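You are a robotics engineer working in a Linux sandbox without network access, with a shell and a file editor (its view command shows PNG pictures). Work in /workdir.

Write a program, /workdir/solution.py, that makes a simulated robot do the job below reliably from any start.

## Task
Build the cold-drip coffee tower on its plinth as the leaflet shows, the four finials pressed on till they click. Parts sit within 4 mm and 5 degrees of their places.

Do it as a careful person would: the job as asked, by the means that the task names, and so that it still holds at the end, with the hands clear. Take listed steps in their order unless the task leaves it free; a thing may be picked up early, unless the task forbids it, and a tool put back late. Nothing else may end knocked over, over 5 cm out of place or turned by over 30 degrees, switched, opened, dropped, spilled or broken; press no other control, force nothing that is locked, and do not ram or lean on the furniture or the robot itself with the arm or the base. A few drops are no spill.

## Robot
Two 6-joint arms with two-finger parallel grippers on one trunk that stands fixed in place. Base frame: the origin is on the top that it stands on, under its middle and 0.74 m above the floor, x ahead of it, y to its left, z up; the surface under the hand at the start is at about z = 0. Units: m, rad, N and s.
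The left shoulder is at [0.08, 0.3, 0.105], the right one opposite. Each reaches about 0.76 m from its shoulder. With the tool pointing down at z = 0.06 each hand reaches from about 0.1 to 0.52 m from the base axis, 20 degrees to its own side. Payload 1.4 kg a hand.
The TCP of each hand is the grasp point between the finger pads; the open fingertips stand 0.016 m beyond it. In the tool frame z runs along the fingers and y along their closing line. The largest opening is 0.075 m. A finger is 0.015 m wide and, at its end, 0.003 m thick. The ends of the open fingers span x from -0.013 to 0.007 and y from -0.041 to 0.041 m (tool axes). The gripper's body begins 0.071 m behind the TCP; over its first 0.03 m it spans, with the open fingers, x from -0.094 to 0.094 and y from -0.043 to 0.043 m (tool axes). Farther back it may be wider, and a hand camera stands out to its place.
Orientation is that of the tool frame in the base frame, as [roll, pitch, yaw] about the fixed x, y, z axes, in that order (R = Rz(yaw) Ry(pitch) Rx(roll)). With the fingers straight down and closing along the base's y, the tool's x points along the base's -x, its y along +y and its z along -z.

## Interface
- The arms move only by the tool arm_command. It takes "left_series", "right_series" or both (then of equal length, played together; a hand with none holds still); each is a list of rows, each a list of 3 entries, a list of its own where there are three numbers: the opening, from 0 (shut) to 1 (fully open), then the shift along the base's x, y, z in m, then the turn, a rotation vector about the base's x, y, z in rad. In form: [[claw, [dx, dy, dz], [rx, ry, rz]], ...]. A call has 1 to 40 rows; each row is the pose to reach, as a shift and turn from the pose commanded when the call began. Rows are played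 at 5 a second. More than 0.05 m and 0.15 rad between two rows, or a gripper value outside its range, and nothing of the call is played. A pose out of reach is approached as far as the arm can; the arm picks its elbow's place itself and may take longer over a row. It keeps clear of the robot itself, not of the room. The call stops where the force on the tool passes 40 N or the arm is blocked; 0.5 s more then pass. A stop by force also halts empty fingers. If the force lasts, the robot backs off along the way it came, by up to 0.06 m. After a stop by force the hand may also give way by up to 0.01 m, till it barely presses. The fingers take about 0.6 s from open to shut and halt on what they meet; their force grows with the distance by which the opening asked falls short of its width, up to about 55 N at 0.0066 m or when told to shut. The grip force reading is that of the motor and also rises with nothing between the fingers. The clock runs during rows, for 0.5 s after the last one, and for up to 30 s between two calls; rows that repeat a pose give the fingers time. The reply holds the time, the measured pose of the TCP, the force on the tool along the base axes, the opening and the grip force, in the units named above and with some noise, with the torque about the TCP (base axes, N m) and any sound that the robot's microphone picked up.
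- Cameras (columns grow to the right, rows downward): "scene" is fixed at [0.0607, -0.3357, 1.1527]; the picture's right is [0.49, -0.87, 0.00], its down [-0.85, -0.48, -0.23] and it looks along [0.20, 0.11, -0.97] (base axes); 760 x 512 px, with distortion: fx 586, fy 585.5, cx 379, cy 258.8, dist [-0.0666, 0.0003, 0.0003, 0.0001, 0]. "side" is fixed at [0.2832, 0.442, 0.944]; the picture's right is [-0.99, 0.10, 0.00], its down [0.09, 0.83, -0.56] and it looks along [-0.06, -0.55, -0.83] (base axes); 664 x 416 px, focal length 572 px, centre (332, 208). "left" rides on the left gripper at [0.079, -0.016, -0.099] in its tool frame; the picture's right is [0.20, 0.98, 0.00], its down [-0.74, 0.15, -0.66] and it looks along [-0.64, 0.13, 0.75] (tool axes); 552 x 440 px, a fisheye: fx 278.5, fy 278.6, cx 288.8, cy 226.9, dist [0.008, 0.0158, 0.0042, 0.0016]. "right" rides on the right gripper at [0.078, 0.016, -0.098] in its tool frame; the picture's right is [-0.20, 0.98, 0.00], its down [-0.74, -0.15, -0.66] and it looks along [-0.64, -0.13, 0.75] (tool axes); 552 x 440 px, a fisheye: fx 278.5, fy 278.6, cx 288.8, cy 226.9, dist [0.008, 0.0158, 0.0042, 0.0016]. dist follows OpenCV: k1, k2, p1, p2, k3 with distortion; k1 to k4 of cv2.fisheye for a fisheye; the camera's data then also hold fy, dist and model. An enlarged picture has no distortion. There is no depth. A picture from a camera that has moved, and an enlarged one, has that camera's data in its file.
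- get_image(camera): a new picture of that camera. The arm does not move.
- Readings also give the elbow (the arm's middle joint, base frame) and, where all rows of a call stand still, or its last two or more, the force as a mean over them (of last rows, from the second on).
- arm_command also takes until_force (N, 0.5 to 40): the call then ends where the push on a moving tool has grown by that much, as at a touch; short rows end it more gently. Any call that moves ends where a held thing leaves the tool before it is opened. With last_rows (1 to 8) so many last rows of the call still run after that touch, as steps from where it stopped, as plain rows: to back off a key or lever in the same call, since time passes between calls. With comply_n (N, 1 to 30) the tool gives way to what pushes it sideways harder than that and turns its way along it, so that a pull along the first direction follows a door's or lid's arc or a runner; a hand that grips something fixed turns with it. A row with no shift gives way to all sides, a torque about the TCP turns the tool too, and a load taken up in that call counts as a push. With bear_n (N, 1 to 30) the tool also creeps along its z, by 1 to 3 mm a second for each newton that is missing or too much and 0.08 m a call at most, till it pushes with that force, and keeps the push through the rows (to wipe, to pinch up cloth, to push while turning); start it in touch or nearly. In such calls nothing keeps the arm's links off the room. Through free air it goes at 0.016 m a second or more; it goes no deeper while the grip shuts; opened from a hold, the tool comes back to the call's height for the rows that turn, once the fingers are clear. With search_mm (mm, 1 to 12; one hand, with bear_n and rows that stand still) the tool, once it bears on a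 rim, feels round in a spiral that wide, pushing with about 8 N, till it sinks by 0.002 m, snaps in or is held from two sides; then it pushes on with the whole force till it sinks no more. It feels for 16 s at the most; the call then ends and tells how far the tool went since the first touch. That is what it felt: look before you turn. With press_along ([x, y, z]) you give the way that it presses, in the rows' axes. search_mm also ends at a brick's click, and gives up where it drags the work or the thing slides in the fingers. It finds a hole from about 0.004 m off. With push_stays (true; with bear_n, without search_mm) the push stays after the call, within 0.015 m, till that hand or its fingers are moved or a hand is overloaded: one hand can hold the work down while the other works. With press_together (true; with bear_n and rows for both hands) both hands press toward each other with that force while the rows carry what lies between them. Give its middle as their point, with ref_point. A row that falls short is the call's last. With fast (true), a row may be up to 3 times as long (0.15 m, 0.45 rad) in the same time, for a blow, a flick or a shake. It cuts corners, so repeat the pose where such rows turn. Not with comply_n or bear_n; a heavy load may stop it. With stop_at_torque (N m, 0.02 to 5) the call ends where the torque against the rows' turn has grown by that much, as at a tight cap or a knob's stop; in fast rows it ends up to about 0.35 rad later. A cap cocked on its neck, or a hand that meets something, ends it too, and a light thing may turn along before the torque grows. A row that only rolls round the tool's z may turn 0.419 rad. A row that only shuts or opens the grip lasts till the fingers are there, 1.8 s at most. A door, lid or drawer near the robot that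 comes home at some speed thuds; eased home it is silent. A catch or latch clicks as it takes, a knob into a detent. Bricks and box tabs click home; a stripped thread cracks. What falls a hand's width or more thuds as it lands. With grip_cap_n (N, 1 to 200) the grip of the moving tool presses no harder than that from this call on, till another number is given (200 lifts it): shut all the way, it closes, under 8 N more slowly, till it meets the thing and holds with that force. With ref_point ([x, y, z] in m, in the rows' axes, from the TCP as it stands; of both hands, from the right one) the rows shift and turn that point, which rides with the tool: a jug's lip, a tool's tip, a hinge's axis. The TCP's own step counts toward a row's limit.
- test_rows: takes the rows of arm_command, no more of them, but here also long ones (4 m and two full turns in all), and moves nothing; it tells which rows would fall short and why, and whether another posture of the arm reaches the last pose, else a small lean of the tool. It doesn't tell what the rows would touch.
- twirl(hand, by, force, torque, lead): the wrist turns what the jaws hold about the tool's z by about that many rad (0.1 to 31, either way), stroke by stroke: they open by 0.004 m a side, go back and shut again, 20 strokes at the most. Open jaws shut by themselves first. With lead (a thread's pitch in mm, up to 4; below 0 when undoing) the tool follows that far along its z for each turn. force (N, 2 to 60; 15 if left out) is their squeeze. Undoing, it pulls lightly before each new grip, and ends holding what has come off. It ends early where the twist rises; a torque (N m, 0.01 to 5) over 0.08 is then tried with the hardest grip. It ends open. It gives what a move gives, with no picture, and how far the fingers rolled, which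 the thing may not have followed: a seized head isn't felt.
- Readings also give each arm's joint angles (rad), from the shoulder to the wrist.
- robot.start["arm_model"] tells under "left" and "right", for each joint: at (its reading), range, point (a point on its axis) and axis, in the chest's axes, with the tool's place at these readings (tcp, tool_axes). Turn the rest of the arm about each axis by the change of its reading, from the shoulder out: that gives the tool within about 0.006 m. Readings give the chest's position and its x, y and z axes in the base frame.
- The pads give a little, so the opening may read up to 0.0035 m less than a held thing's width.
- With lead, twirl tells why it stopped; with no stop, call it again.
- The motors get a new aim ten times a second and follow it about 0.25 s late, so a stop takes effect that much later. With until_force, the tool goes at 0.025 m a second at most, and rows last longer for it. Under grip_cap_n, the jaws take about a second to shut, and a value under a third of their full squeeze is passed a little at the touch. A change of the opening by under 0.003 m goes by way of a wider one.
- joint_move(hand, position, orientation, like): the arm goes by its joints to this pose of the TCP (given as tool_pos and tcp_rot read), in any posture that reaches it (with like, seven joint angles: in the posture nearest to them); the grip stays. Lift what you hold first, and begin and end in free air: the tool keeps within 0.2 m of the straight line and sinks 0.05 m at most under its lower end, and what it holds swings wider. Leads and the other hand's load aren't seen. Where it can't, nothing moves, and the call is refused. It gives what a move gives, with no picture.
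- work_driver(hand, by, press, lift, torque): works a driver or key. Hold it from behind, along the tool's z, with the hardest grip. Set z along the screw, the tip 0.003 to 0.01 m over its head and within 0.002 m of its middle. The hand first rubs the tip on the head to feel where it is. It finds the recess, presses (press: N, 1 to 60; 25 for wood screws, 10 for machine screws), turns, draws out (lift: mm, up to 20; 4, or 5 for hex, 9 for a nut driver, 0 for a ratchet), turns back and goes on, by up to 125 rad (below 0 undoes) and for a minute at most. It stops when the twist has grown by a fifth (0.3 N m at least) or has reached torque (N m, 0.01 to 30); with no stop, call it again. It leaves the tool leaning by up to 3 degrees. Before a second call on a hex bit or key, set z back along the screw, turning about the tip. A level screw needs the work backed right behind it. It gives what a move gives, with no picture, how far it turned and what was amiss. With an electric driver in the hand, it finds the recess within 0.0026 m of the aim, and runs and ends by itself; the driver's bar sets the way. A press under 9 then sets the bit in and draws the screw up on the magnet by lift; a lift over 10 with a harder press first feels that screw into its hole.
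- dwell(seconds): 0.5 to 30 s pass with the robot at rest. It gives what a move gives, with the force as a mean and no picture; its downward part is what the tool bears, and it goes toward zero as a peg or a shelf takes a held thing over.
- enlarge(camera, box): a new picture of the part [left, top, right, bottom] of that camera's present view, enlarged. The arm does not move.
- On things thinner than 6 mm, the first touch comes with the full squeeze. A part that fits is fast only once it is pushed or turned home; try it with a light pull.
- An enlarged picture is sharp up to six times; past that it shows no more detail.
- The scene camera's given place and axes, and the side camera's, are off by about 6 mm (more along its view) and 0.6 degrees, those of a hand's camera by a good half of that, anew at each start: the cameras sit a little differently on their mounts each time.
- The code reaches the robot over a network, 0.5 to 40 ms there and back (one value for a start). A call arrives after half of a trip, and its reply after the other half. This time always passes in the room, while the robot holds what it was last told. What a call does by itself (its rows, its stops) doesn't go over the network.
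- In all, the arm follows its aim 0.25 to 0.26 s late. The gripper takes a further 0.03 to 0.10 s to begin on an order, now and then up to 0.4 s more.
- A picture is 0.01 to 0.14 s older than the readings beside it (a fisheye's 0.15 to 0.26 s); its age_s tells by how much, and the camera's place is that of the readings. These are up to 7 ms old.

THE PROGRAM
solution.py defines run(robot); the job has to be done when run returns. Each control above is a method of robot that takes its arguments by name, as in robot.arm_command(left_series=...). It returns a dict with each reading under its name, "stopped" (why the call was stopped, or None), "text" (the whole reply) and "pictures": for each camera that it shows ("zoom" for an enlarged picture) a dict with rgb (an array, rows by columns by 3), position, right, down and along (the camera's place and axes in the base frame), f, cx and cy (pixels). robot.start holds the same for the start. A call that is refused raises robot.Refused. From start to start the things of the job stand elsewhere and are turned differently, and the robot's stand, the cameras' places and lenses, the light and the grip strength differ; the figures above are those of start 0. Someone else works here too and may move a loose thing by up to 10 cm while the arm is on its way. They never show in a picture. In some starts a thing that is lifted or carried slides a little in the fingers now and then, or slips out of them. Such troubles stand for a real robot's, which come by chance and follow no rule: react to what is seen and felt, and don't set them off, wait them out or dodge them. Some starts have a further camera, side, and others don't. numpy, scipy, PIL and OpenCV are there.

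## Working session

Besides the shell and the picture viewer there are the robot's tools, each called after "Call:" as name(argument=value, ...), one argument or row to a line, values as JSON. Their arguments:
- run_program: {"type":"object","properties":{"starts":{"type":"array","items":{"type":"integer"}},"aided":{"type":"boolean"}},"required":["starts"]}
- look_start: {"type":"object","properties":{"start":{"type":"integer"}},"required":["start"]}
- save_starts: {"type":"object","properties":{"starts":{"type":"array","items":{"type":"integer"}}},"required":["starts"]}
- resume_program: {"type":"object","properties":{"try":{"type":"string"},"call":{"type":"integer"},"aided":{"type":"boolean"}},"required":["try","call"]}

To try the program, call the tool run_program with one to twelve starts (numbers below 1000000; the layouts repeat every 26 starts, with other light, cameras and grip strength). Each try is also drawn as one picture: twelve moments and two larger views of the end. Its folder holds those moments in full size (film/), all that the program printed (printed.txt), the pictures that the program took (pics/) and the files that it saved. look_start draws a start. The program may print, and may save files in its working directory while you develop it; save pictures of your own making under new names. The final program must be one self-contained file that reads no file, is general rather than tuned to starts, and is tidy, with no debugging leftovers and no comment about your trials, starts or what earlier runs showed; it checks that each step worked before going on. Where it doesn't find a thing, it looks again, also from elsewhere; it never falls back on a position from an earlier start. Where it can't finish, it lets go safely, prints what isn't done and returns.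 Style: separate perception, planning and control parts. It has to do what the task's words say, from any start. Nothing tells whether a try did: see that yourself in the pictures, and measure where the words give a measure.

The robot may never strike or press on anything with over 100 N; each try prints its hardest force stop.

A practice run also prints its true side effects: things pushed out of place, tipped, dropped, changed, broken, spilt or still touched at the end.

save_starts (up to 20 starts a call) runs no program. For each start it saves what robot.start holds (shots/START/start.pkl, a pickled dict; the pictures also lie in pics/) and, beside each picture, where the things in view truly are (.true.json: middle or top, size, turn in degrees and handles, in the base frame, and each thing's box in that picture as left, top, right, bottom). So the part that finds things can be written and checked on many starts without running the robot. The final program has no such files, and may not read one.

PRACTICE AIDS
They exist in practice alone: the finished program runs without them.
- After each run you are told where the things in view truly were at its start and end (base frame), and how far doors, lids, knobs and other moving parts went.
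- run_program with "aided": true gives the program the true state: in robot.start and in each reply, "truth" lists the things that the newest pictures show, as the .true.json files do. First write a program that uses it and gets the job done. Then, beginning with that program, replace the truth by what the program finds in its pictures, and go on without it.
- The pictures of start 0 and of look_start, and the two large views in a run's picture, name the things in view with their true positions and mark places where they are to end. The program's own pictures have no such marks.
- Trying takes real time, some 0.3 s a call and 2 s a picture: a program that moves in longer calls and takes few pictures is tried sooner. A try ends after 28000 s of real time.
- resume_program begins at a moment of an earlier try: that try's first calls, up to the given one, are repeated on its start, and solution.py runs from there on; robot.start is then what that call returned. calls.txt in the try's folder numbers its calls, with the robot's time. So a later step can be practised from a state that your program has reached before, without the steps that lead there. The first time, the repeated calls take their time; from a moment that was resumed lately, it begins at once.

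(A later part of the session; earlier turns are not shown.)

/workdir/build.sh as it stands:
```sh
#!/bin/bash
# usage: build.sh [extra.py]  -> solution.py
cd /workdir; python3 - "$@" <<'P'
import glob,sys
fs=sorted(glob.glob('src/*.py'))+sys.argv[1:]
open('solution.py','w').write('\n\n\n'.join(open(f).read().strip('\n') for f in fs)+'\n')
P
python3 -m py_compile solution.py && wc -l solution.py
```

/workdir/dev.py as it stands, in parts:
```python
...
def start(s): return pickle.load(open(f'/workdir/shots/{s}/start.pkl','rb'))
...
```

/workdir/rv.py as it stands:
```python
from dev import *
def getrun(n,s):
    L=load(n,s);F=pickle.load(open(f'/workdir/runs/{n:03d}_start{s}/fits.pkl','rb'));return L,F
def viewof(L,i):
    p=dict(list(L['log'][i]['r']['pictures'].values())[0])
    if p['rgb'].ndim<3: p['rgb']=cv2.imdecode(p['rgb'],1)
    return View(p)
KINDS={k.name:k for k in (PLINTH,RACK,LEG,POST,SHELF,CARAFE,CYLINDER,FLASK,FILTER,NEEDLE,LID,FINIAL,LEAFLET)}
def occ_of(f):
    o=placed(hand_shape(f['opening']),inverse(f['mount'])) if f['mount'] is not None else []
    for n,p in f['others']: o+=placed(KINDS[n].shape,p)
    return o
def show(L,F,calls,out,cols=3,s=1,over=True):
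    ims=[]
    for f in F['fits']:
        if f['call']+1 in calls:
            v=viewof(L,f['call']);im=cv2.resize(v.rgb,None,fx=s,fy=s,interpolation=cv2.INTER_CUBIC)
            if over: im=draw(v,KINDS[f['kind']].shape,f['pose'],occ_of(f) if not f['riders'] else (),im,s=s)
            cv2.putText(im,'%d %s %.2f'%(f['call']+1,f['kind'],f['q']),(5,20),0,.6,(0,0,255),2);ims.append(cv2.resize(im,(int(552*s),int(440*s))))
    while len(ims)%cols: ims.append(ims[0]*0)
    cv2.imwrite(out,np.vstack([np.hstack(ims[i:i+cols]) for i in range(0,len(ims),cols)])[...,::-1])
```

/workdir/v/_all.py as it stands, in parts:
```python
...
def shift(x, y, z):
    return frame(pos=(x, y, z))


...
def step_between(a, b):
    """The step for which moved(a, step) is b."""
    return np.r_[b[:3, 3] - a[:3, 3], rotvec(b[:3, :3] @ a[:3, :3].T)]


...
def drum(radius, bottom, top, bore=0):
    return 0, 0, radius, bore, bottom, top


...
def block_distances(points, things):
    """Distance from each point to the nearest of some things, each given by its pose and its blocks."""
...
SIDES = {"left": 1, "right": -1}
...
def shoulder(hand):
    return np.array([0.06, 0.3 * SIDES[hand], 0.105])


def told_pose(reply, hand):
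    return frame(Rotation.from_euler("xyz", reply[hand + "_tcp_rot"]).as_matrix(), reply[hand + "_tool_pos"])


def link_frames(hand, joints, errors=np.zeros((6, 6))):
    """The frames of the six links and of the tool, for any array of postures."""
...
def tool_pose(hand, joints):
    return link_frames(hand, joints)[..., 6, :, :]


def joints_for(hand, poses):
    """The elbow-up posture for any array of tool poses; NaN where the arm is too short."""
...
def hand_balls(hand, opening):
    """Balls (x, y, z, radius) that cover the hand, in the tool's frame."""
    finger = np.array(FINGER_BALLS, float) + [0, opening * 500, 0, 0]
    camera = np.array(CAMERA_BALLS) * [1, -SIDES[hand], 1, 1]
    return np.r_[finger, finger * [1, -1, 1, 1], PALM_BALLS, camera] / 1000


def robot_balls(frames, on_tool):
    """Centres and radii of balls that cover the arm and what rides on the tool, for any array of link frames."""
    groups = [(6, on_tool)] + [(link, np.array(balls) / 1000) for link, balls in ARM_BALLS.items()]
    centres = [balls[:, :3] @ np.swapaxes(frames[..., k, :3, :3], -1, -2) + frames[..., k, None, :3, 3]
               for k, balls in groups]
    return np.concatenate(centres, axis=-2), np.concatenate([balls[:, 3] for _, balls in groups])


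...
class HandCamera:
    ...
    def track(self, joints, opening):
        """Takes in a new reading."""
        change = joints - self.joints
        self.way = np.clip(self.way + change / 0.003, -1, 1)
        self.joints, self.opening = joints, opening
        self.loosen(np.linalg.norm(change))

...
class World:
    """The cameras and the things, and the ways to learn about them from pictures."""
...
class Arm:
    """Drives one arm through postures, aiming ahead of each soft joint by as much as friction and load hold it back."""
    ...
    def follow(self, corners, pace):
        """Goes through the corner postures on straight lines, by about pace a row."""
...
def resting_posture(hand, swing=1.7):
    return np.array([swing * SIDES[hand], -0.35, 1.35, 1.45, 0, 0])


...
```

View /workdir/v/a.png

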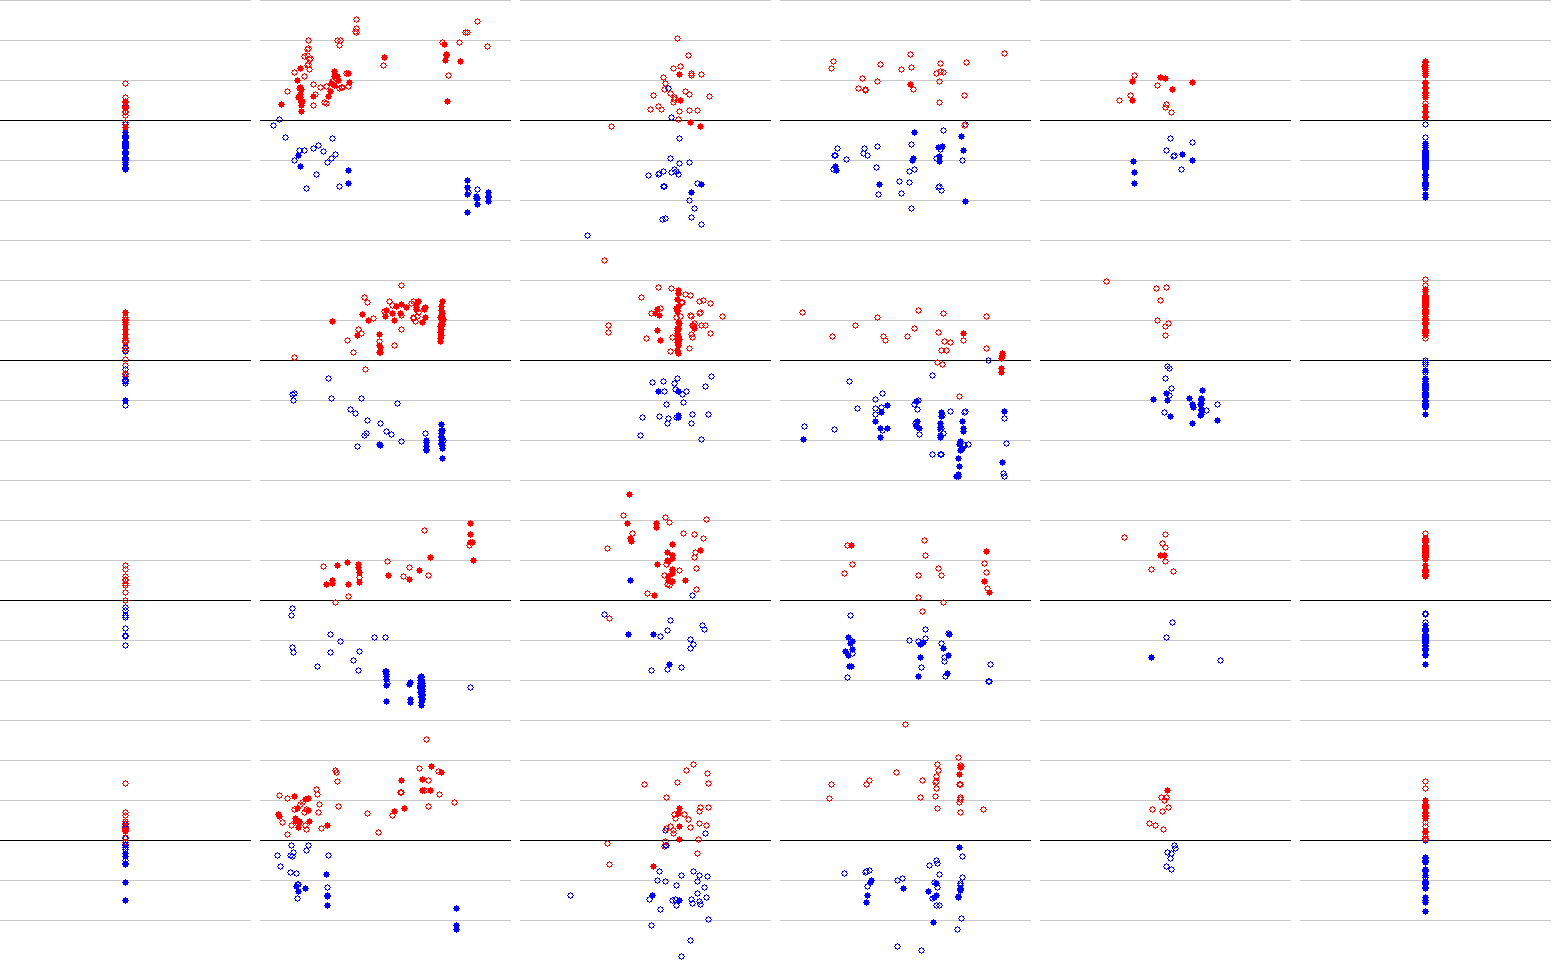

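```bash
cd /workdir; python3 - <<'E'
from rv import *
L,F=getrun(12,12)
for i in (49,51,53):
    c=L['log'][i];print(c['r']['text'][:100],'...',c['r']['text'].split('right_elbow')[1][:500]);print([k for k in c['r']][-7:],c['r']['clock'])
print(L['log'][51]['args'])
keys={}
for s in (0,1,2,3,5,12):
    L,F=getrun(12,s)
    for i,c in enumerate(L['log']):
        for k in c['r']: keys.setdefault(k,[]).append((s,i+1))
for k,v in keys.items(): print(k,len(v),v[:6])
E
sed -n 50,54p runs/012_start12/calls.txt
```

```text
clock: 68.9
left_tool_pos: [0.0313, 0.5283, 0.3264]
left_tcp_rot: [-3.141, 0.712, -1.45]
left_force: ... : [-0.0081, -0.2561, 0.349]
right joints allow a turn about the tool's z of: [0.0, -0.524]
chest position: [-0.0, -0.0, 0.105]
chest axes: [[1.0, 0.0, 0.0], [0.0, 1.0, 0.0], [0.0, 0.0, 1.0]]
['right_joint angles', 'right_elbow', "right joints allow a turn about the tool's z of", 'chest position', 'chest axes', 'truth', 'pictures'] 68.9
clock: 70.0
left_tool_pos: [0.0313, 0.5282, 0.3264]
left_tcp_rot: [-3.141, 0.712, -1.45]
left_force: ... : [-0.0081, -0.2561, 0.349]
right hand out of reach, approached as far as the arm can: row 1 (row 1: the arm would meet the robot's body; short by 0.004 m and 0.017 rad)
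right joints allow a turn about the tool's z of: [0.0, -0.524]
chest position: [-0.0, -0.0, 0.105]
chest axes: [[1.0, 0.0, 0.0], [0.0, 1.0, 0.0], [0.0, 0.0, 1.0]]
['right_elbow', 'right hand out of reach, approached as far as the arm can', "right joints allow a turn about the tool's z of", 'chest position', 'chest axes', 'truth', 'pictures'] 70.0
clock: 73.1
left_tool_pos: [0.0312, 0.5282, 0.3263]
left_tcp_rot: [-3.141, 0.712, -1.45]
left_force: ... : [-0.0041, -0.2578, 0.351]
right joints allow a turn about the tool's z of: [0.0, -0.349]
chest position: [-0.0, -0.0, 0.105]
chest axes: [[1.0, 0.0, 0.0], [0.0, 1.0, 0.0], [0.0, 0.0, 1.0]]
['right_joint angles', 'right_elbow', "right joints allow a turn about the tool's z of", 'chest position', 'chest axes', 'truth', 'pictures'] 73.1
{'right_series': [[1.0, [0.0003557191971955975, 0.0013822284279542685, -0.004126542272105377], [0.00784665636471885, 0.01962244014337621, -0.0066011578624203746]], [1.0, [6.699308252081093e-05, 0.002426293812542557, -0.007276305703496022], [0.011792733640065235, 0.021011570471826762, -0.005679079910994032]], [1.0, [-0.00022087475269233492, 0.003469926839493487, -0.010426645891246644], [0.015738560162401348, 0.022398016160682398, -0.0047574033202631245]], [1.0, [-0.00022087475269233492, 0.003469926839493487, -0.010426645891246644], [0.015738560162401348, 0.022398016160682398, -0.0047574033202631245]]]}
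stopped 2411 [(0, 1), (0, 2), (0, 3), (0, 4), (0, 5), (0, 6)]
text 2411 [(0, 1), (0, 2), (0, 3), (0, 4), (0, 5), (0, 6)]
clock 1373 [(0, 1), (0, 2), (0, 3), (0, 4), (0, 22), (0, 23)]
left_tool_pos 1373 [(0, 1), (0, 2), (0, 3), (0, 4), (0, 22), (0, 23)]
left_tcp_rot 1373 [(0, 1), (0, 2), (0, 3), (0, 4), (0, 22), (0, 23)]
left_force 1373 [(0, 1), (0, 2), (0, 3), (0, 4), (0, 22), (0, 23)]
left_torque 1373 [(0, 1), (0, 2), (0, 3), (0, 4), (0, 22), (0, 23)]
left_grip_width 1373 [(0, 1), (0, 2), (0, 3), (0, 4), (0, 22), (0, 23)]
left_finger_force 1373 [(0, 1), (0, 2), (0, 3), (0, 4), (0, 22), (0, 23)]
left_joint angles 1373 [(0, 1), (0, 2), (0, 3), (0, 4), (0, 22), (0, 23)]
left_elbow 1373 [(0, 1), (0, 2), (0, 3), (0, 4), (0, 22), (0, 23)]
right_tool_pos 1373 [(0, 1), (0, 2), (0, 3), (0, 4), (0, 22), (0, 23)]
right_tcp_rot 1373 [(0, 1), (0, 2), (0, 3), (0, 4), (0, 22), (0, 23)]
right_force 1373 [(0, 1), (0, 2), (0, 3), (0, 4), (0, 22), (0, 23)]
right_torque 1373 [(0, 1), (0, 2), (0, 3), (0, 4), (0, 22), (0, 23)]
right_grip_width 1373 [(0, 1), (0, 2), (0, 3), (0, 4), (0, 22), (0, 23)]
right_finger_force 1373 [(0, 1), (0, 2), (0, 3), (0, 4), (0, 22), (0, 23)]
right_joint angles 1373 [(0, 1), (0, 2), (0, 3), (0, 4), (0, 22), (0, 23)]
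right_elbow 1373 [(0, 1), (0, 2), (0, 3), (0, 4), (0, 22), (0, 23)]
left joints allow a turn about the tool's z of 395 [(0, 1), (0, 3), (0, 22), (0, 26), (1, 1), (1, 3)]
chest position 1373 [(0, 1), (0, 2), (0, 3), (0, 4), (0, 22), (0, 23)]
chest axes 1373 [(0, 1), (0, 2), (0, 3), (0, 4), (0, 22), (0, 23)]
truth 2411 [(0, 1), (0, 2), (0, 3), (0, 4), (0, 5), (0, 6)]
pictures 2411 [(0, 1), (0, 2), (0, 3), (0, 4), (0, 5), (0, 6)]
right joints allow a turn about the tool's z of 978 [(0, 2), (0, 4), (0, 23), (0, 28), (0, 29), (0, 31)]
taken 32 [(0, 5), (0, 24), (0, 30), (1, 5), (1, 26), (1, 33)]
5.09 times; it has an f, cx and cy of its own 2 [(0, 6), (1, 420)]
4.70 times; it has an f, cx and cy of its own 2 [(0, 7), (1, 817)]
5.91 times; it has an f, cx and cy of its own 20 [(0, 8), (0, 10), (1, 9), (1, 16), (1, 1017), (2, 6)]
5.94 times; it has an f, cx and cy of its own 7 [(0, 9), (0, 13), (0, 19), (2, 20), (2, 27), (2, 45)]
5.63 times; it has an f, cx and cy of its own 1 [(0, 11)]
5.96 times; it has an f, cx and cy of its own 8 [(0, 12), (1, 22), (2, 8), (2, 25), (2, 360), (3, 20)]
5.90 times; it has an f, cx and cy of its own 16 [(0, 14), (2, 19), (2, 49), (2, 330), (2, 393), (2, 397)]
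5.83 times; it has an f, cx and cy of its own 2 [(0, 15), (3, 9)]
5.82 times; it has an f, cx and cy of its own 4 [(0, 16), (2, 13), (3, 21), (12, 10)]
5.78 times; it has an f, cx and cy of its own 4 [(0, 17), (1, 974), (2, 14), (12, 17)]
5.89 times; it has an f, cx and cy of its own 7 [(0, 18), (0, 21), (1, 8), (1, 20), (1, 27), (2, 29)]
5.95 times; it has an f, cx and cy of its own 13 [(0, 20), (1, 23), (2, 38), (2, 51), (2, 290), (2, 293)]
5.79 times; it has an f, cx and cy of its own 5 [(0, 25), (1, 599), (5, 8), (5, 20), (12, 13)]
2.12 times; it has an f, cx and cy of its own 4 [(0, 27), (1, 174), (1, 371), (3, 40)]
1.68 times; it has an f, cx and cy of its own 4 [(0, 32), (0, 271), (1, 344), (2, 240)]
1.65 times; it has an f, cx and cy of its own 9 [(0, 34), (0, 153), (0, 219), (0, 260), (0, 274), (1, 53)]
1.97 times; it has an f, cx and cy of its own 7 [(0, 36), (0, 128), (0, 173), (1, 713), (1, 743), (2, 357)]
1.80 times; it has an f, cx and cy of its own 4 [(0, 38), (1, 119), (1, 292), (2, 462)]
2.30 times; it has an f, cx and cy of its own 3 [(0, 39), (0, 406), (2, 477)]
2.07 times; it has an f, cx and cy of its own 4 [(0, 41), (0, 353), (0, 384), (1, 35)]
2.67 times; it has an f, cx and cy of its own 6 [(0, 43), (0, 156), (0, 280), (0, 288), (0, 494), (0, 547)]
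2.14 times; it has an f, cx and cy of its own 4 [(0, 45), (0, 63), (0, 70), (0, 77)]
left_mean force 90 [(0, 48), (0, 85), (0, 100), (0, 117), (0, 132), (0, 151)]
right_mean force 90 [(0, 48), (0, 85), (0, 100), (0, 117), (0, 132), (0, 151)]
1.96 times; it has an f, cx and cy of its own 8 [(0, 49), (0, 333), (0, 408), (0, 416), (1, 379), (1, 959)]
2.13 times; it has an f, cx and cy of its own 7 [(0, 51), (0, 389), (1, 441), (1, 473), (1, 494), (2, 62)]
2.19 times; it has an f, cx and cy of its own 9 [(0, 53), (0, 105), (2, 120), (2, 284), (5, 43), (12, 83)]
1.19 times; it has an f, cx and cy of its own 8 [(0, 54), (0, 64), (0, 71), (1, 183), (1, 209), (1, 247)]
5.66 times; it has an f, cx and cy of its own 17 [(0, 55), (0, 58), (0, 65), (0, 72), (0, 79), (0, 89)]
1.17 times; it has an f, cx and cy of its own 1 [(0, 57)]
1.18 times; it has an f, cx and cy of its own 2 [(0, 78), (1, 58)]
1.38 times; it has an f, cx and cy of its own 4 [(0, 87), (1, 525), (2, 80), (2, 148)]
2.61 times; it has an f, cx and cy of its own 1 [(0, 88)]
2.71 times; it has an f, cx and cy of its own 4 [(0, 90), (1, 491), (1, 505), (2, 184)]
2.46 times; it has an f, cx and cy of its own 4 [(0, 92), (1, 577), (1, 677), (1, 1035)]
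2.84 times; it has an f, cx and cy of its own 1 [(0, 94)]
2.11 times; it has an f, cx and cy of its own 4 [(0, 96), (1, 381), (1, 903), (1, 1034)]
1.92 times; it has an f, cx and cy of its own 9 [(0, 101), (1, 348), (1, 504), (1, 963), (1, 978), (2, 77)]
2.05 times; it has an f, cx and cy of its own 8 [(0, 103), (1, 208), (1, 220), (1, 233), (1, 246), (1, 260)]
1.45 times; it has an f, cx and cy of its own 2 [(0, 106), (1, 431)]
1.47 times; it has an f, cx and cy of its own 3 [(0, 109), (2, 247), (2, 362)]
1.69 times; it has an f, cx and cy of its own 6 [(0, 119), (0, 354), (1, 656), (2, 222), (2, 272), (2, 457)]
2.90 times; it has an f, cx and cy of its own 2 [(0, 120), (2, 180)]
3.08 times; it has an f, cx and cy of its own 4 [(0, 122), (0, 304), (0, 359), (1, 398)]
2.55 times; it has an f, cx and cy of its own 4 [(0, 124), (1, 284), (1, 481), (2, 217)]
2.53 times; it has an f, cx and cy of its own 2 [(0, 126), (1, 666)]
1.76 times; it has an f, cx and cy of its own 6 [(0, 133), (1, 362), (1, 395), (1, 555), (2, 75), (2, 372)]
1.87 times; it has an f, cx and cy of its own 7 [(0, 135), (0, 482), (0, 493), (0, 501), (0, 511), (1, 658)]
2.00 times; it has an f, cx and cy of its own 4 [(0, 137), (1, 910), (1, 918), (1, 961)]
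1.42 times; it has an f, cx and cy of its own 1 [(0, 138)]
1.40 times; it has an f, cx and cy of its own 4 [(0, 141), (1, 558), (1, 663), (2, 430)]
2.51 times; it has an f, cx and cy of its own 7 [(0, 154), (0, 370), (0, 402), (1, 884), (1, 1037), (2, 211)]
2.69 times; it has an f, cx and cy of its own 5 [(0, 158), (0, 471), (0, 537), (2, 213), (2, 340)]
2.52 times; it has an f, cx and cy of its own 5 [(0, 160), (0, 276), (0, 314), (1, 338), (2, 446)]
1.95 times; it has an f, cx and cy of its own 5 [(0, 162), (0, 452), (2, 196), (2, 417), (2, 450)]
1.74 times; it has an f, cx and cy of its own 6 [(0, 169), (0, 448), (1, 453), (1, 520), (1, 921), (2, 263)]
1.86 times; it has an f, cx and cy of its own 6 [(0, 171), (0, 197), (0, 470), (1, 57), (1, 522), (1, 547)]
1.13 times; it has an f, cx and cy of its own 3 [(0, 174), (0, 177), (12, 182)]
5.73 times; it has an f, cx and cy of its own 7 [(0, 178), (0, 210), (0, 213), (0, 220), (1, 15), (2, 21)]
1.32 times; it has an f, cx and cy of its own 2 [(0, 188), (2, 210)]
2.45 times; it has an f, cx and cy of its own 8 [(0, 189), (0, 306), (0, 368), (0, 400), (1, 744), (1, 788)]
2.60 times; it has an f, cx and cy of its own 5 [(0, 191), (0, 338), (1, 1004), (2, 307), (2, 323)]
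2.43 times; it has an f, cx and cy of its own 2 [(0, 193), (1, 579)]
2.26 times; it has an f, cx and cy of its own 1 [(0, 195)]
1.67 times; it has an f, cx and cy of its own 3 [(0, 204), (1, 924), (1, 994)]
1.77 times; it has an f, cx and cy of its own 6 [(0, 206), (1, 161), (1, 472), (1, 621), (2, 262), (3, 46)]
1.88 times; it has an f, cx and cy of its own 6 [(0, 208), (0, 546), (1, 163), (1, 557), (1, 623), (1, 972)]
1.62 times; it has an f, cx and cy of its own 5 [(0, 209), (1, 977), (2, 441), (3, 50), (12, 48)]
1.66 times; it has an f, cx and cy of its own 5 [(0, 212), (0, 237), (0, 239), (0, 247), (0, 358)]
1.78 times; it has an f, cx and cy of its own 3 [(0, 218), (1, 41), (2, 289)]
1.72 times; it has an f, cx and cy of its own 5 [(0, 230), (0, 412), (2, 179), (2, 292), (2, 395)]
2.22 times; it has an f, cx and cy of its own 3 [(0, 231), (1, 543), (12, 49)]
2.37 times; it has an f, cx and cy of its own 5 [(0, 233), (0, 284), (2, 286), (2, 409), (2, 479)]
1.37 times; it has an f, cx and cy of its own 7 [(0, 235), (1, 298), (1, 320), (1, 409), (1, 647), (2, 249)]
1.51 times; it has an f, cx and cy of its own 4 [(0, 243), (1, 402), (1, 413), (2, 58)]
1.64 times; it has an f, cx and cy of its own 4 [(0, 245), (1, 553), (1, 908), (3, 39)]
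1.82 times; it has an f, cx and cy of its own 5 [(0, 248), (1, 305), (2, 130), (2, 259), (2, 484)]
1.30 times; it has an f, cx and cy of its own 1 [(0, 249)]
5.46 times; it has an f, cx and cy of its own 3 [(0, 250), (2, 41), (2, 50)]
1.75 times; it has an f, cx and cy of its own 6 [(0, 252), (0, 261), (1, 430), (1, 954), (1, 969), (3, 33)]
1.29 times; it has an f, cx and cy of its own 2 [(0, 253), (1, 400)]
5.58 times; it has an f, cx and cy of its own 2 [(0, 254), (1, 14)]
1.26 times; it has an f, cx and cy of its own 1 [(0, 262)]
5.54 times; it has an f, cx and cy of its own 2 [(0, 263), (1, 364)]
1.55 times; it has an f, cx and cy of its own 2 [(0, 272), (2, 230)]
5.71 times; it has an f, cx and cy of its own 2 [(0, 273), (12, 31)]
3.00 times; it has an f, cx and cy of its own 3 [(0, 278), (0, 336), (2, 155)]
2.54 times; it has an f, cx and cy of its own 4 [(0, 286), (0, 374), (1, 541), (1, 784)]
2.03 times; it has an f, cx and cy of its own 4 [(0, 289), (1, 180), (1, 808), (12, 62)]
5.92 times; it has an f, cx and cy of its own 45 [(0, 290), (0, 293), (0, 303), (0, 322), (0, 326), (0, 335)]
1.94 times; it has an f, cx and cy of its own 11 [(0, 292), (0, 351), (0, 382), (1, 286), (1, 294), (1, 340)]
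2.02 times; it has an f, cx and cy of its own 1 [(0, 301)]
2.88 times; it has an f, cx and cy of its own 3 [(0, 302), (1, 396), (12, 53)]
2.98 times; it has an f, cx and cy of its own 1 [(0, 308)]
2.83 times; it has an f, cx and cy of its own 2 [(0, 310), (0, 454)]
2.68 times; it has an f, cx and cy of its own 4 [(0, 316), (0, 483), (0, 502), (1, 827)]
2.82 times; it has an f, cx and cy of its own 1 [(0, 319)]
2.09 times; it has an f, cx and cy of its own 3 [(0, 320), (0, 342), (1, 452)]
3.40 times; it has an f, cx and cy of its own 2 [(0, 321), (1, 769)]
2.10 times; it has an f, cx and cy of its own 7 [(0, 324), (0, 385), (1, 443), (1, 624), (1, 879), (1, 883)]
3.41 times; it has an f, cx and cy of its own 1 [(0, 325)]
2.89 times; it has an f, cx and cy of its own 1 [(0, 334)]
2.56 times; it has an f, cx and cy of its own 4 [(0, 340), (1, 282), (1, 336), (1, 662)]
1.81 times; it has an f, cx and cy of its own 13 [(0, 349), (0, 453), (1, 55), (1, 68), (1, 82), (1, 95)]
3.20 times; it has an f, cx and cy of its own 3 [(0, 355), (1, 280), (2, 392)]
1.91 times; it has an f, cx and cy of its own 6 [(0, 367), (1, 44), (1, 955), (1, 995), (2, 71), (2, 408)]
5.98 times; it has an f, cx and cy of its own 34 [(0, 369), (0, 387), (0, 391), (0, 401), (0, 419), (0, 455)]
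2.59 times; it has an f, cx and cy of its own 2 [(0, 372), (2, 377)]
2.06 times; it has an f, cx and cy of its own 3 [(0, 376), (1, 912), (2, 328)]
1.83 times; it has an f, cx and cy of its own 2 [(0, 380), (5, 38)]
3.25 times; it has an f, cx and cy of its own 2 [(0, 386), (2, 359)]
3.16 times; it has an f, cx and cy of its own 3 [(0, 390), (1, 598), (1, 629)]
2.23 times; it has an f, cx and cy of its own 6 [(0, 399), (0, 435), (1, 593), (1, 613), (5, 40), (12, 51)]
2.34 times; it has an f, cx and cy of its own 1 [(0, 404)]
1.84 times; it has an f, cx and cy of its own 4 [(0, 414), (1, 448), (2, 423), (2, 466)]
1.23 times; it has an f, cx and cy of its own 1 [(0, 417)]
3.21 times; it has an f, cx and cy of its own 2 [(0, 418), (2, 329)]
1.21 times; it has an f, cx and cy of its own 3 [(0, 421), (1, 261), (12, 67)]
2.92 times; it has an f, cx and cy of its own 1 [(0, 422)]
5.93 times; it has an f, cx and cy of its own 2 [(0, 423), (2, 28)]
1.41 times; it has an f, cx and cy of its own 1 [(0, 432)]
2.18 times; it has an f, cx and cy of its own 9 [(0, 433), (1, 167), (1, 477), (12, 55), (12, 139), (12, 153)]
2.39 times; it has an f, cx and cy of its own 3 [(0, 437), (1, 607), (2, 373)]
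2.20 times; it has an f, cx and cy of its own 3 [(0, 439), (1, 642), (12, 64)]
1.93 times; it has an f, cx and cy of its own 7 [(0, 441), (1, 735), (2, 90), (2, 97), (2, 105), (5, 42)]
1.85 times; it has an f, cx and cy of its own 20 [(0, 450), (0, 457), (0, 469), (0, 481), (0, 492), (0, 500)]
2.70 times; it has an f, cx and cy of its own 2 [(0, 458), (1, 1014)]
2.66 times; it has an f, cx and cy of its own 7 [(0, 512), (0, 525), (0, 562), (1, 334), (1, 1006), (2, 151)]
6.00 times; it has an f, cx and cy of its own 10 [(0, 513), (0, 548), (1, 454), (1, 474), (1, 506), (1, 527)]
1.89 times; it has an f, cx and cy of its own 11 [(0, 524), (0, 561), (1, 178), (1, 615), (1, 651), (1, 701)]
5.36 times; it has an f, cx and cy of its own 3 [(1, 6), (1, 353), (1, 432)]
4.54 times; it has an f, cx and cy of its own 1 [(1, 7)]
5.74 times; it has an f, cx and cy of its own 1 [(1, 10)]
5.87 times; it has an f, cx and cy of its own 7 [(1, 11), (1, 21), (2, 42), (2, 43), (3, 8), (3, 11)]
5.70 times; it has an f, cx and cy of its own 1 [(1, 12)]
5.86 times; it has an f, cx and cy of its own 6 [(1, 13), (1, 19), (5, 10), (5, 15), (5, 18), (12, 11)]
5.88 times; it has an f, cx and cy of its own 8 [(1, 17), (1, 59), (1, 62), (1, 70), (1, 84), (1, 97)]
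5.85 times; it has an f, cx and cy of its own 6 [(1, 18), (1, 679), (2, 39), (3, 12), (3, 18), (3, 26)]
5.72 times; it has an f, cx and cy of its own 3 [(1, 28), (2, 18), (2, 22)]
2.15 times; it has an f, cx and cy of its own 7 [(1, 30), (1, 490), (2, 53), (2, 165), (3, 28), (5, 31)]
3.43 times; it has an f, cx and cy of its own 1 [(1, 37)]
1.50 times; it has an f, cx and cy of its own 3 [(1, 39), (2, 67), (2, 166)]
1.99 times; it has an f, cx and cy of its own 5 [(1, 42), (1, 450), (1, 725), (2, 381), (5, 36)]
2.31 times; it has an f, cx and cy of its own 2 [(1, 46), (2, 319)]
1.14 times; it has an f, cx and cy of its own 6 [(1, 61), (12, 126), (12, 140), (12, 154), (12, 168), (12, 196)]
1.35 times; it has an f, cx and cy of its own 2 [(1, 150), (2, 255)]
2.29 times; it has an f, cx and cy of its own 3 [(1, 151), (1, 611), (12, 66)]
2.44 times; it has an f, cx and cy of its own 5 [(1, 153), (1, 487), (1, 539), (2, 411), (2, 415)]
2.16 times; it has an f, cx and cy of its own 5 [(1, 156), (1, 573), (1, 628), (1, 643), (2, 65)]
2.40 times; it has an f, cx and cy of its own 2 [(1, 165), (2, 442)]
2.17 times; it has an f, cx and cy of its own 2 [(1, 168), (1, 182)]
2.76 times; it has an f, cx and cy of its own 1 [(1, 170)]
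2.87 times; it has an f, cx and cy of its own 1 [(1, 172)]
1.20 times; it has an f, cx and cy of its own 4 [(1, 186), (1, 200), (1, 221), (1, 234)]
2.04 times; it has an f, cx and cy of its own 2 [(1, 199), (5, 50)]
1.48 times; it has an f, cx and cy of its own 2 [(1, 277), (2, 275)]
2.99 times; it has an f, cx and cy of its own 3 [(1, 278), (1, 367), (2, 153)]
1.71 times; it has an f, cx and cy of its own 6 [(1, 290), (1, 649), (2, 128), (2, 192), (2, 391), (12, 46)]
1.36 times; it has an f, cx and cy of its own 2 [(1, 295), (1, 306)]
1.58 times; it has an f, cx and cy of its own 2 [(1, 331), (1, 352)]
2.50 times; it has an f, cx and cy of its own 5 [(1, 332), (1, 514), (1, 831), (2, 346), (2, 413)]
1.79 times; it has an f, cx and cy of its own 5 [(1, 346), (1, 418), (1, 438), (2, 224), (3, 35)]
1.57 times; it has an f, cx and cy of its own 2 [(1, 349), (1, 678)]
5.20 times; it has an f, cx and cy of its own 1 [(1, 350)]
2.47 times; it has an f, cx and cy of its own 5 [(1, 363), (1, 706), (2, 118), (2, 241), (2, 321)]
2.63 times; it has an f, cx and cy of its own 4 [(1, 365), (1, 1012), (1, 1015), (2, 215)]
2.94 times; it has an f, cx and cy of its own 1 [(1, 369)]
1.53 times; it has an f, cx and cy of its own 4 [(1, 382), (1, 404), (2, 227), (2, 482)]
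1.52 times; it has an f, cx and cy of its own 2 [(1, 385), (1, 433)]
1.49 times; it has an f, cx and cy of its own 3 [(1, 411), (2, 169), (2, 358)]
1.25 times; it has an f, cx and cy of its own 1 [(1, 415)]
4.99 times; it has an f, cx and cy of its own 1 [(1, 416)]
1.59 times; it has an f, cx and cy of its own 1 [(1, 456)]
5.99 times; it has an f, cx and cy of its own 6 [(1, 457), (1, 492), (1, 496), (1, 560), (1, 564), (1, 574)]
2.28 times; it has an f, cx and cy of its own 1 [(1, 475)]
2.74 times; it has an f, cx and cy of its own 2 [(1, 479), (2, 279)]
2.25 times; it has an f, cx and cy of its own 6 [(1, 485), (1, 575), (1, 597), (1, 645), (1, 1020), (2, 277)]
2.57 times; it has an f, cx and cy of its own 2 [(1, 489), (1, 512)]
2.62 times; it has an f, cx and cy of its own 1 [(1, 495)]
2.79 times; it has an f, cx and cy of its own 3 [(1, 507), (2, 309), (2, 313)]
1.98 times; it has an f, cx and cy of its own 6 [(1, 516), (1, 524), (1, 581), (1, 592), (1, 787), (2, 79)]
3.31 times; it has an f, cx and cy of its own 1 [(1, 526)]
1.33 times; it has an f, cx and cy of its own 1 [(1, 529)]
3.17 times; it has an f, cx and cy of its own 1 [(1, 530)]
1.60 times; it has an f, cx and cy of its own 1 [(1, 538)]
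2.24 times; it has an f, cx and cy of its own 1 [(1, 545)]
3.46 times; it has an f, cx and cy of its own 1 [(1, 559)]
1.39 times; it has an f, cx and cy of its own 1 [(1, 562)]
3.19 times; it has an f, cx and cy of its own 1 [(1, 563)]
1.63 times; it has an f, cx and cy of its own 3 [(1, 572), (1, 680), (1, 967)]
1.73 times; it has an f, cx and cy of its own 5 [(1, 588), (2, 306), (2, 353), (2, 386), (2, 421)]
3.23 times; it has an f, cx and cy of its own 1 [(1, 594)]
5.60 times; it has an f, cx and cy of its own 1 [(1, 595)]
2.38 times; it has an f, cx and cy of its own 2 [(1, 606), (2, 69)]
2.48 times; it has an f, cx and cy of its own 4 [(1, 609), (1, 714), (1, 726), (2, 444)]
3.36 times; it has an f, cx and cy of its own 1 [(1, 625)]
1.90 times; it has an f, cx and cy of its own 2 [(1, 661), (3, 37)]
5.30 times; it has an f, cx and cy of its own 1 [(1, 664)]
1.34 times; it has an f, cx and cy of its own 2 [(1, 667), (2, 245)]
5.42 times; it has an f, cx and cy of its own 1 [(1, 668)]
3.38 times; it has an f, cx and cy of its own 1 [(1, 685)]
4.47 times; it has an f, cx and cy of its own 2 [(1, 687), (1, 780)]
4.55 times; it has an f, cx and cy of its own 1 [(1, 689)]
3.99 times; it has an f, cx and cy of its own 2 [(1, 696), (3, 7)]
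4.58 times; it has an f, cx and cy of its own 3 [(1, 698), (1, 771), (1, 858)]
4.63 times; it has an f, cx and cy of its own 2 [(1, 700), (1, 904)]
2.58 times; it has an f, cx and cy of its own 4 [(1, 702), (2, 122), (2, 186), (2, 344)]
5.97 times; it has an f, cx and cy of its own 23 [(1, 703), (1, 707), (1, 715), (1, 727), (1, 737), (1, 745)]
4.59 times; it has an f, cx and cy of its own 2 [(1, 712), (1, 782)]
4.51 times; it has an f, cx and cy of its own 3 [(1, 724), (1, 734), (1, 742)]
2.41 times; it has an f, cx and cy of its own 2 [(1, 736), (1, 1010)]
heard 4 [(1, 750), (1, 793), (1, 843), (1, 891)]
2.01 times; it has an f, cx and cy of its own 5 [(1, 764), (1, 937), (1, 997), (2, 163), (2, 348)]
4.19 times; it has an f, cx and cy of its own 1 [(1, 765)]
4.65 times; it has an f, cx and cy of its own 1 [(1, 767)]
4.57 times; it has an f, cx and cy of its own 1 [(1, 773)]
4.02 times; it has an f, cx and cy of its own 1 [(1, 778)]
4.36 times; it has an f, cx and cy of its own 1 [(1, 809)]
4.80 times; it has an f, cx and cy of its own 2 [(1, 811), (3, 6)]
3.52 times; it has an f, cx and cy of its own 1 [(1, 813)]
4.76 times; it has an f, cx and cy of its own 2 [(1, 815), (1, 825)]
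4.08 times; it has an f, cx and cy of its own 1 [(1, 821)]
4.62 times; it has an f, cx and cy of its own 1 [(1, 823)]
0.78 times; it has an f, cx and cy of its own 1 [(1, 857)]
4.96 times; it has an f, cx and cy of its own 1 [(1, 860)]
3.70 times; it has an f, cx and cy of its own 1 [(1, 865)]
4.87 times; it has an f, cx and cy of its own 1 [(1, 867)]
4.83 times; it has an f, cx and cy of its own 1 [(1, 869)]
4.33 times; it has an f, cx and cy of its own 1 [(1, 874)]
4.93 times; it has an f, cx and cy of its own 1 [(1, 876)]
5.03 times; it has an f, cx and cy of its own 1 [(1, 878)]
2.64 times; it has an f, cx and cy of its own 2 [(1, 880), (2, 315)]
5.14 times; it has an f, cx and cy of its own 1 [(1, 906)]
3.01 times; it has an f, cx and cy of its own 1 [(1, 973)]
2.33 times; it has an f, cx and cy of its own 2 [(1, 1016), (2, 311)]
2.42 times; it has an f, cx and cy of its own 2 [(1, 1019), (2, 448)]
4.48 times; it has an f, cx and cy of its own 1 [(2, 7)]
5.81 times; it has an f, cx and cy of its own 5 [(2, 10), (2, 16), (2, 37), (5, 29), (12, 30)]
5.76 times; it has an f, cx and cy of its own 5 [(2, 11), (2, 15), (2, 34), (2, 36), (12, 34)]
5.62 times; it has an f, cx and cy of its own 1 [(2, 12)]
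5.57 times; it has an f, cx and cy of its own 2 [(2, 17), (12, 21)]
5.47 times; it has an f, cx and cy of its own 1 [(2, 23)]
5.67 times; it has an f, cx and cy of its own 1 [(2, 24)]
5.80 times; it has an f, cx and cy of its own 4 [(2, 35), (5, 12), (12, 16), (12, 19)]
1.27 times; it has an f, cx and cy of its own 2 [(2, 83), (2, 91)]
1.28 times; it has an f, cx and cy of its own 2 [(2, 98), (2, 106)]
1.54 times; it has an f, cx and cy of its own 2 [(2, 115), (5, 45)]
2.36 times; it has an f, cx and cy of its own 1 [(2, 116)]
1.16 times; it has an f, cx and cy of its own 2 [(2, 133), (12, 70)]
2.49 times; it has an f, cx and cy of its own 2 [(2, 149), (2, 288)]
3.09 times; it has an f, cx and cy of its own 1 [(2, 182)]
0.82 times; it has an f, cx and cy of its own 2 [(2, 197), (2, 200)]
1.24 times; it has an f, cx and cy of its own 1 [(2, 253)]
1.44 times; it has an f, cx and cy of its own 1 [(2, 273)]
2.08 times; it has an f, cx and cy of its own 1 [(2, 324)]
3.27 times; it has an f, cx and cy of its own 1 [(2, 325)]
2.75 times; it has an f, cx and cy of its own 1 [(2, 342)]
3.12 times; it has an f, cx and cy of its own 1 [(2, 363)]
3.14 times; it has an f, cx and cy of its own 1 [(2, 396)]
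1.43 times; it has an f, cx and cy of its own 2 [(2, 426), (5, 57)]
3.30 times; it has an f, cx and cy of its own 1 [(2, 427)]
3.22 times; it has an f, cx and cy of its own 1 [(2, 431)]
3.06 times; it has an f, cx and cy of its own 1 [(2, 463)]
3.02 times; it has an f, cx and cy of its own 1 [(2, 467)]
stops so far 3 [(2, 480), (2, 481), (2, 483)]
stopped in row 35 (right hand) 1 [(2, 480)]
right hand out of reach, approached as far as the arm can 3 [(2, 481), (2, 483), (12, 52)]
5.75 times; it has an f, cx and cy of its own 1 [(3, 17)]
5.84 times; it has an f, cx and cy of its own 3 [(3, 19), (5, 24), (12, 20)]
5.68 times; it has an f, cx and cy of its own 1 [(3, 22)]
1.56 times; it has an f, cx and cy of its own 1 [(3, 42)]
5.31 times; it has an f, cx and cy of its own 1 [(5, 6)]
4.39 times; it has an f, cx and cy of its own 1 [(5, 7)]
5.65 times; it has an f, cx and cy of its own 3 [(5, 9), (5, 11), (5, 13)]
5.40 times; it has an f, cx and cy of its own 1 [(12, 7)]
5.69 times; it has an f, cx and cy of its own 1 [(12, 15)]
1.15 times; it has an f, cx and cy of its own 3 [(12, 84), (12, 98), (12, 112)]
50 68.9 s arm_command
51 68.9 s enlarge
52 70.0 s arm_command
53 70.1 s enlarge
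54 73.1 s arm_command
```

```bash
cd /workdir
cat > e9.py <<'E'
def run(robot):
    import pickle
    w=World(robot); out=[]
    arms={h:Arm(robot,w.hands[h]) for h in SIDES}
    for h in SIDES: arms[h].follow([resting_posture(h,0)],0.035)
    arms['left'].follow([resting_posture('left',1.7)],0.04)
    a=arms['right']; q=resting_posture('right',0)
    def resid():
        R=[]
        for s in (1,-1,1,-1):
            a.follow([q+s*0.06],0.01); R.append(step_between(a.aim,told_pose(a.reply,'right')))
        print((np.mean(R,0)*1000).round(1))
    resid()
    robot.arm_command(right_series=[[1,[0.01,0,0.01],[0,0.03,0]]]*2)
    resid()
    T=tool_pose('right',q)
    r=robot.joint_move(hand='right',position=T[:3,3].tolist(),orientation=Rotation.from_matrix(T[:3,:3]).as_euler('xyz').tolist(),like=a.reply['right_joint angles'])
    print(r['clock']-a.reply['clock'],r['text'].split('right_elbow')[1][:300])
    a.aim=T; a.camera.track(joints_for('right',told_pose(r,'right')),0.075)
    resid()
    rnd=np.random.default_rng(int(robot.start['right_tool_pos'][2]*1e4))
    base=[(shift(*shoulder('right')[:2],0),np.array([drum(38,0,50),drum(48,50,150)])/1000)]
    trunk=[(np.eye(4),np.array([drum(60,0,70),drum(25,0,900)])/1000)]
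    balls=hand_balls('right',0.075); k=0
    for sw in (0,1.2,2.0):
        q=resting_posture('right',0);q[0]=sw
        if sw>1.5: q[1]=-0.6; q[2]=1.9;q[3]=1.2
        try: a.follow([q],0.04)
        except Mishap as m: print(m)
        n=0
        while n<(260 if sw==0 else 110):
            j=np.array([sw+rnd.uniform(-.3,.3),rnd.uniform(-1,.6),rnd.uniform(1.2,2.9),rnd.uniform(.3,1.5),rnd.uniform(-.7,.7),rnd.uniform(-1.9,1.9)])
            F=link_frames('right',j); c,rad=robot_balls(F,balls)
            if not(0.01<F[6,2,3]<0.25) or F[6,2,2]>-0.3: continue
            db=(block_distances(c[:len(balls)],base)-rad[:len(balls)]).min(); dt=(block_distances(c,trunk)-rad).min()
            if min(db,dt)<-0.005 or (db>0.07 if sw==0 else dt>0.09): continue
            s=step_between(a.aim,F[6])
            try: t=robot.test_rows(right_series=[[1.0,s[:3].tolist(),s[3:].tolist()]])['text']
            except robot.Refused as e: t='REFUSED '+str(e)
            out.append((j,db,dt,t)); n+=1
    pickle.dump(out,open('probe.pkl','wb'))
    print(out[0][3][:300]);print(out[5][3][:300])
E
./build.sh rec.py e9.py
```

```text
1959 solution.py
```

Call:
run_program(
  starts=[12,2],
  aided=true,
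)

```text
start 12: the program crashed; ended at 27 s after 10 calls; force stops 0; side effects: none; picture: runs/013_start12/film.png
truly, at the start (base frame, m): wooden leg middle [0.304, -0.005, 0.062], turned -91.0 degrees; brass post middle [0.358, -0.005, 0.058], turned -91.0 degrees; wooden leg middle [0.304, -0.057, 0.062], turned -91.0 degrees; brass post middle [0.358, -0.057, 0.058], turned -91.0 degrees; wooden leg middle [0.303, -0.109, 0.062], turned -91.0 degrees; brass post middle [0.357, -0.109, 0.058], turned -91.0 degrees; wooden leg middle [0.302, -0.161, 0.062], turned -91.0 degrees; brass post middle [0.356, -0.161, 0.058], turned -91.0 degrees; tower shelf middle [0.142, -0.107, 0.005], turned -76.0 degrees; tower shelf middle [0.572, -0.124, 0.005], turned -136.0 degrees; carafe middle [0.154, -0.322, 0.031], turned 1.0 degrees; narrow coffee cylinder middle [0.445, -0.507, 0.033], turned 27.0 degrees; wide water flask middle [0.301, -0.553, 0.036], turned 70.0 degrees; drip filter middle [0.364, -0.715, 0.03], turned 137.0 degrees; valve needle middle [0.329, -0.213, 0.057], turned -91.0 degrees; flask lid middle [0.13, -0.739, 0.012], turned 10.0 degrees
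truly, at the end (base frame, m): wooden leg middle [0.304, -0.005, 0.062], turned -91.0 degrees; brass post middle [0.358, -0.005, 0.058], turned -91.0 degrees; wooden leg middle [0.304, -0.057, 0.062], turned -91.0 degrees; brass post middle [0.358, -0.057, 0.058], turned -91.0 degrees; wooden leg middle [0.303, -0.109, 0.062], turned -91.0 degrees; brass post middle [0.357, -0.109, 0.058], turned -91.0 degrees; wooden leg middle [0.302, -0.161, 0.062], turned -91.0 degrees; brass post middle [0.356, -0.161, 0.058], turned -91.0 degrees; tower shelf middle [0.142, -0.107, 0.005], turned -76.0 degrees; tower shelf middle [0.572, -0.124, 0.005], turned -136.0 degrees; carafe middle [0.154, -0.322, 0.031], turned 1.0 degrees; narrow coffee cylinder middle [0.445, -0.507, 0.033], turned 27.0 degrees; wide water flask middle [0.301, -0.553, 0.036], turned 70.0 degrees; drip filter middle [0.364, -0.715, 0.03], turned 137.0 degrees; valve needle middle [0.329, -0.213, 0.057], turned -91.0 degrees; flask lid middle [0.13, -0.739, 0.012], turned 10.0 degrees
[ 0.5 -0.3 -1.3  3.3  1.9 -2.3]
Traceback (most recent call last):
  File "solution.py", line 1932, in run
    resid()
    ~~~~~^^
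  File "solution.py", line 1928, in resid
    a.follow([q+s*0.06],0.01); R.append(step_between(a.aim,told_pose(a.reply,'right')))
    ~~~~~~~~^^^^^^^^^^^^^^^^^
  File "solution.py", line 1419, in follow
    self.command(np.array(aims + aims[-1:]))
    ~~~~~~~~~~~~^^^^^^^^^^^^^^^^^^^^^^^^^^^^
  File "solution.py", line 1401, in command
    self.reply = self.robot.arm_command(**{self.hand + "_series": rows}, **options)
                 ~~~~~~~~~~~~~~~~~~~~~~^^^^^^^^^^^^^^^^^^^^^^^^^^^^^^^^^^^^^^^^^^^^
Refused: row 1 steps farther than a row can; nothing moved

start 2: the program ran to its end; ended at 64 s after 500 calls; force stops 0; side effects: none; picture: runs/013_start2/film.png
truly, at the start (base frame, m): wooden leg middle [0.343, 0.058, 0.062], turned -72.0 degrees; brass post middle [0.395, 0.074, 0.058], turned -72.0 degrees; wooden leg middle [0.359, 0.008, 0.062], turned -72.0 degrees; brass post middle [0.411, 0.025, 0.058], turned -72.0 degrees; wooden leg middle [0.375, -0.041, 0.062], turned -72.0 degrees; brass post middle [0.426, -0.025, 0.058], turned -72.0 degrees; wooden leg middle [0.391, -0.091, 0.062], turned -72.0 degrees; brass post middle [0.442, -0.074, 0.058], turned -72.0 degrees; tower shelf middle [0.049, -0.164, 0.005], turned 0.0 degrees; tower shelf middle [0.134, 0.001, 0.005], turned -25.0 degrees; carafe middle [0.271, -0.618, 0.031], turned -177.0 degrees; narrow coffee cylinder middle [0.166, -0.607, 0.033], turned -97.0 degrees; wide water flask middle [0.144, -0.454, 0.036], turned 4.0 degrees; drip filter middle [0.443, -0.282, 0.03], turned 18.0 degrees; valve needle middle [0.432, -0.132, 0.057], turned -72.0 degrees; flask lid middle [0.218, -0.731, 0.012], turned -141.0 degrees
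truly, at the end (base frame, m): wooden leg middle [0.343, 0.058, 0.062], turned -72.0 degrees; brass post middle [0.395, 0.074, 0.058], turned -72.0 degrees; wooden leg middle [0.359, 0.008, 0.062], turned -72.0 degrees; brass post middle [0.411, 0.025, 0.058], turned -72.0 degrees; wooden leg middle [0.375, -0.041, 0.062], turned -72.0 degrees; brass post middle [0.426, -0.025, 0.058], turned -72.0 degrees; wooden leg middle [0.391, -0.091, 0.062], turned -72.0 degrees; brass post middle [0.442, -0.074, 0.058], turned -72.0 degrees; tower shelf middle [0.049, -0.164, 0.005], turned 0.0 degrees; tower shelf middle [0.134, 0.001, 0.005], turned -25.0 degrees; carafe middle [0.271, -0.618, 0.031], turned -177.0 degrees; narrow coffee cylinder middle [0.166, -0.607, 0.033], turned -97.0 degrees; wide water flask middle [0.144, -0.454, 0.036], turned 4.0 degrees; drip filter middle [0.443, -0.282, 0.03], turned 18.0 degrees; valve needle middle [0.432, -0.132, 0.057], turned -72.0 degrees; flask lid middle [0.218, -0.731, 0.012], turned -141.0 degrees
[ 0.8 -0.1 -1.   4.8  0.7  0.5]
[ 14.7  -3.   30.5  25.2 -89.7  16.9]
0.8999999999999986 : [-0.0111, -0.3001, 0.3531]
chest position: [0.0001, 0.0, 0.1051]
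chest axes: [[1.0, 0.0, 0.0], [0.0, 1.0, 0.0], [0.0, 0.0, 1.0]]
[-0.1  0.3 -0.5  4.2 -0.  -1.8]
every row is in reach
every row is in reach
```

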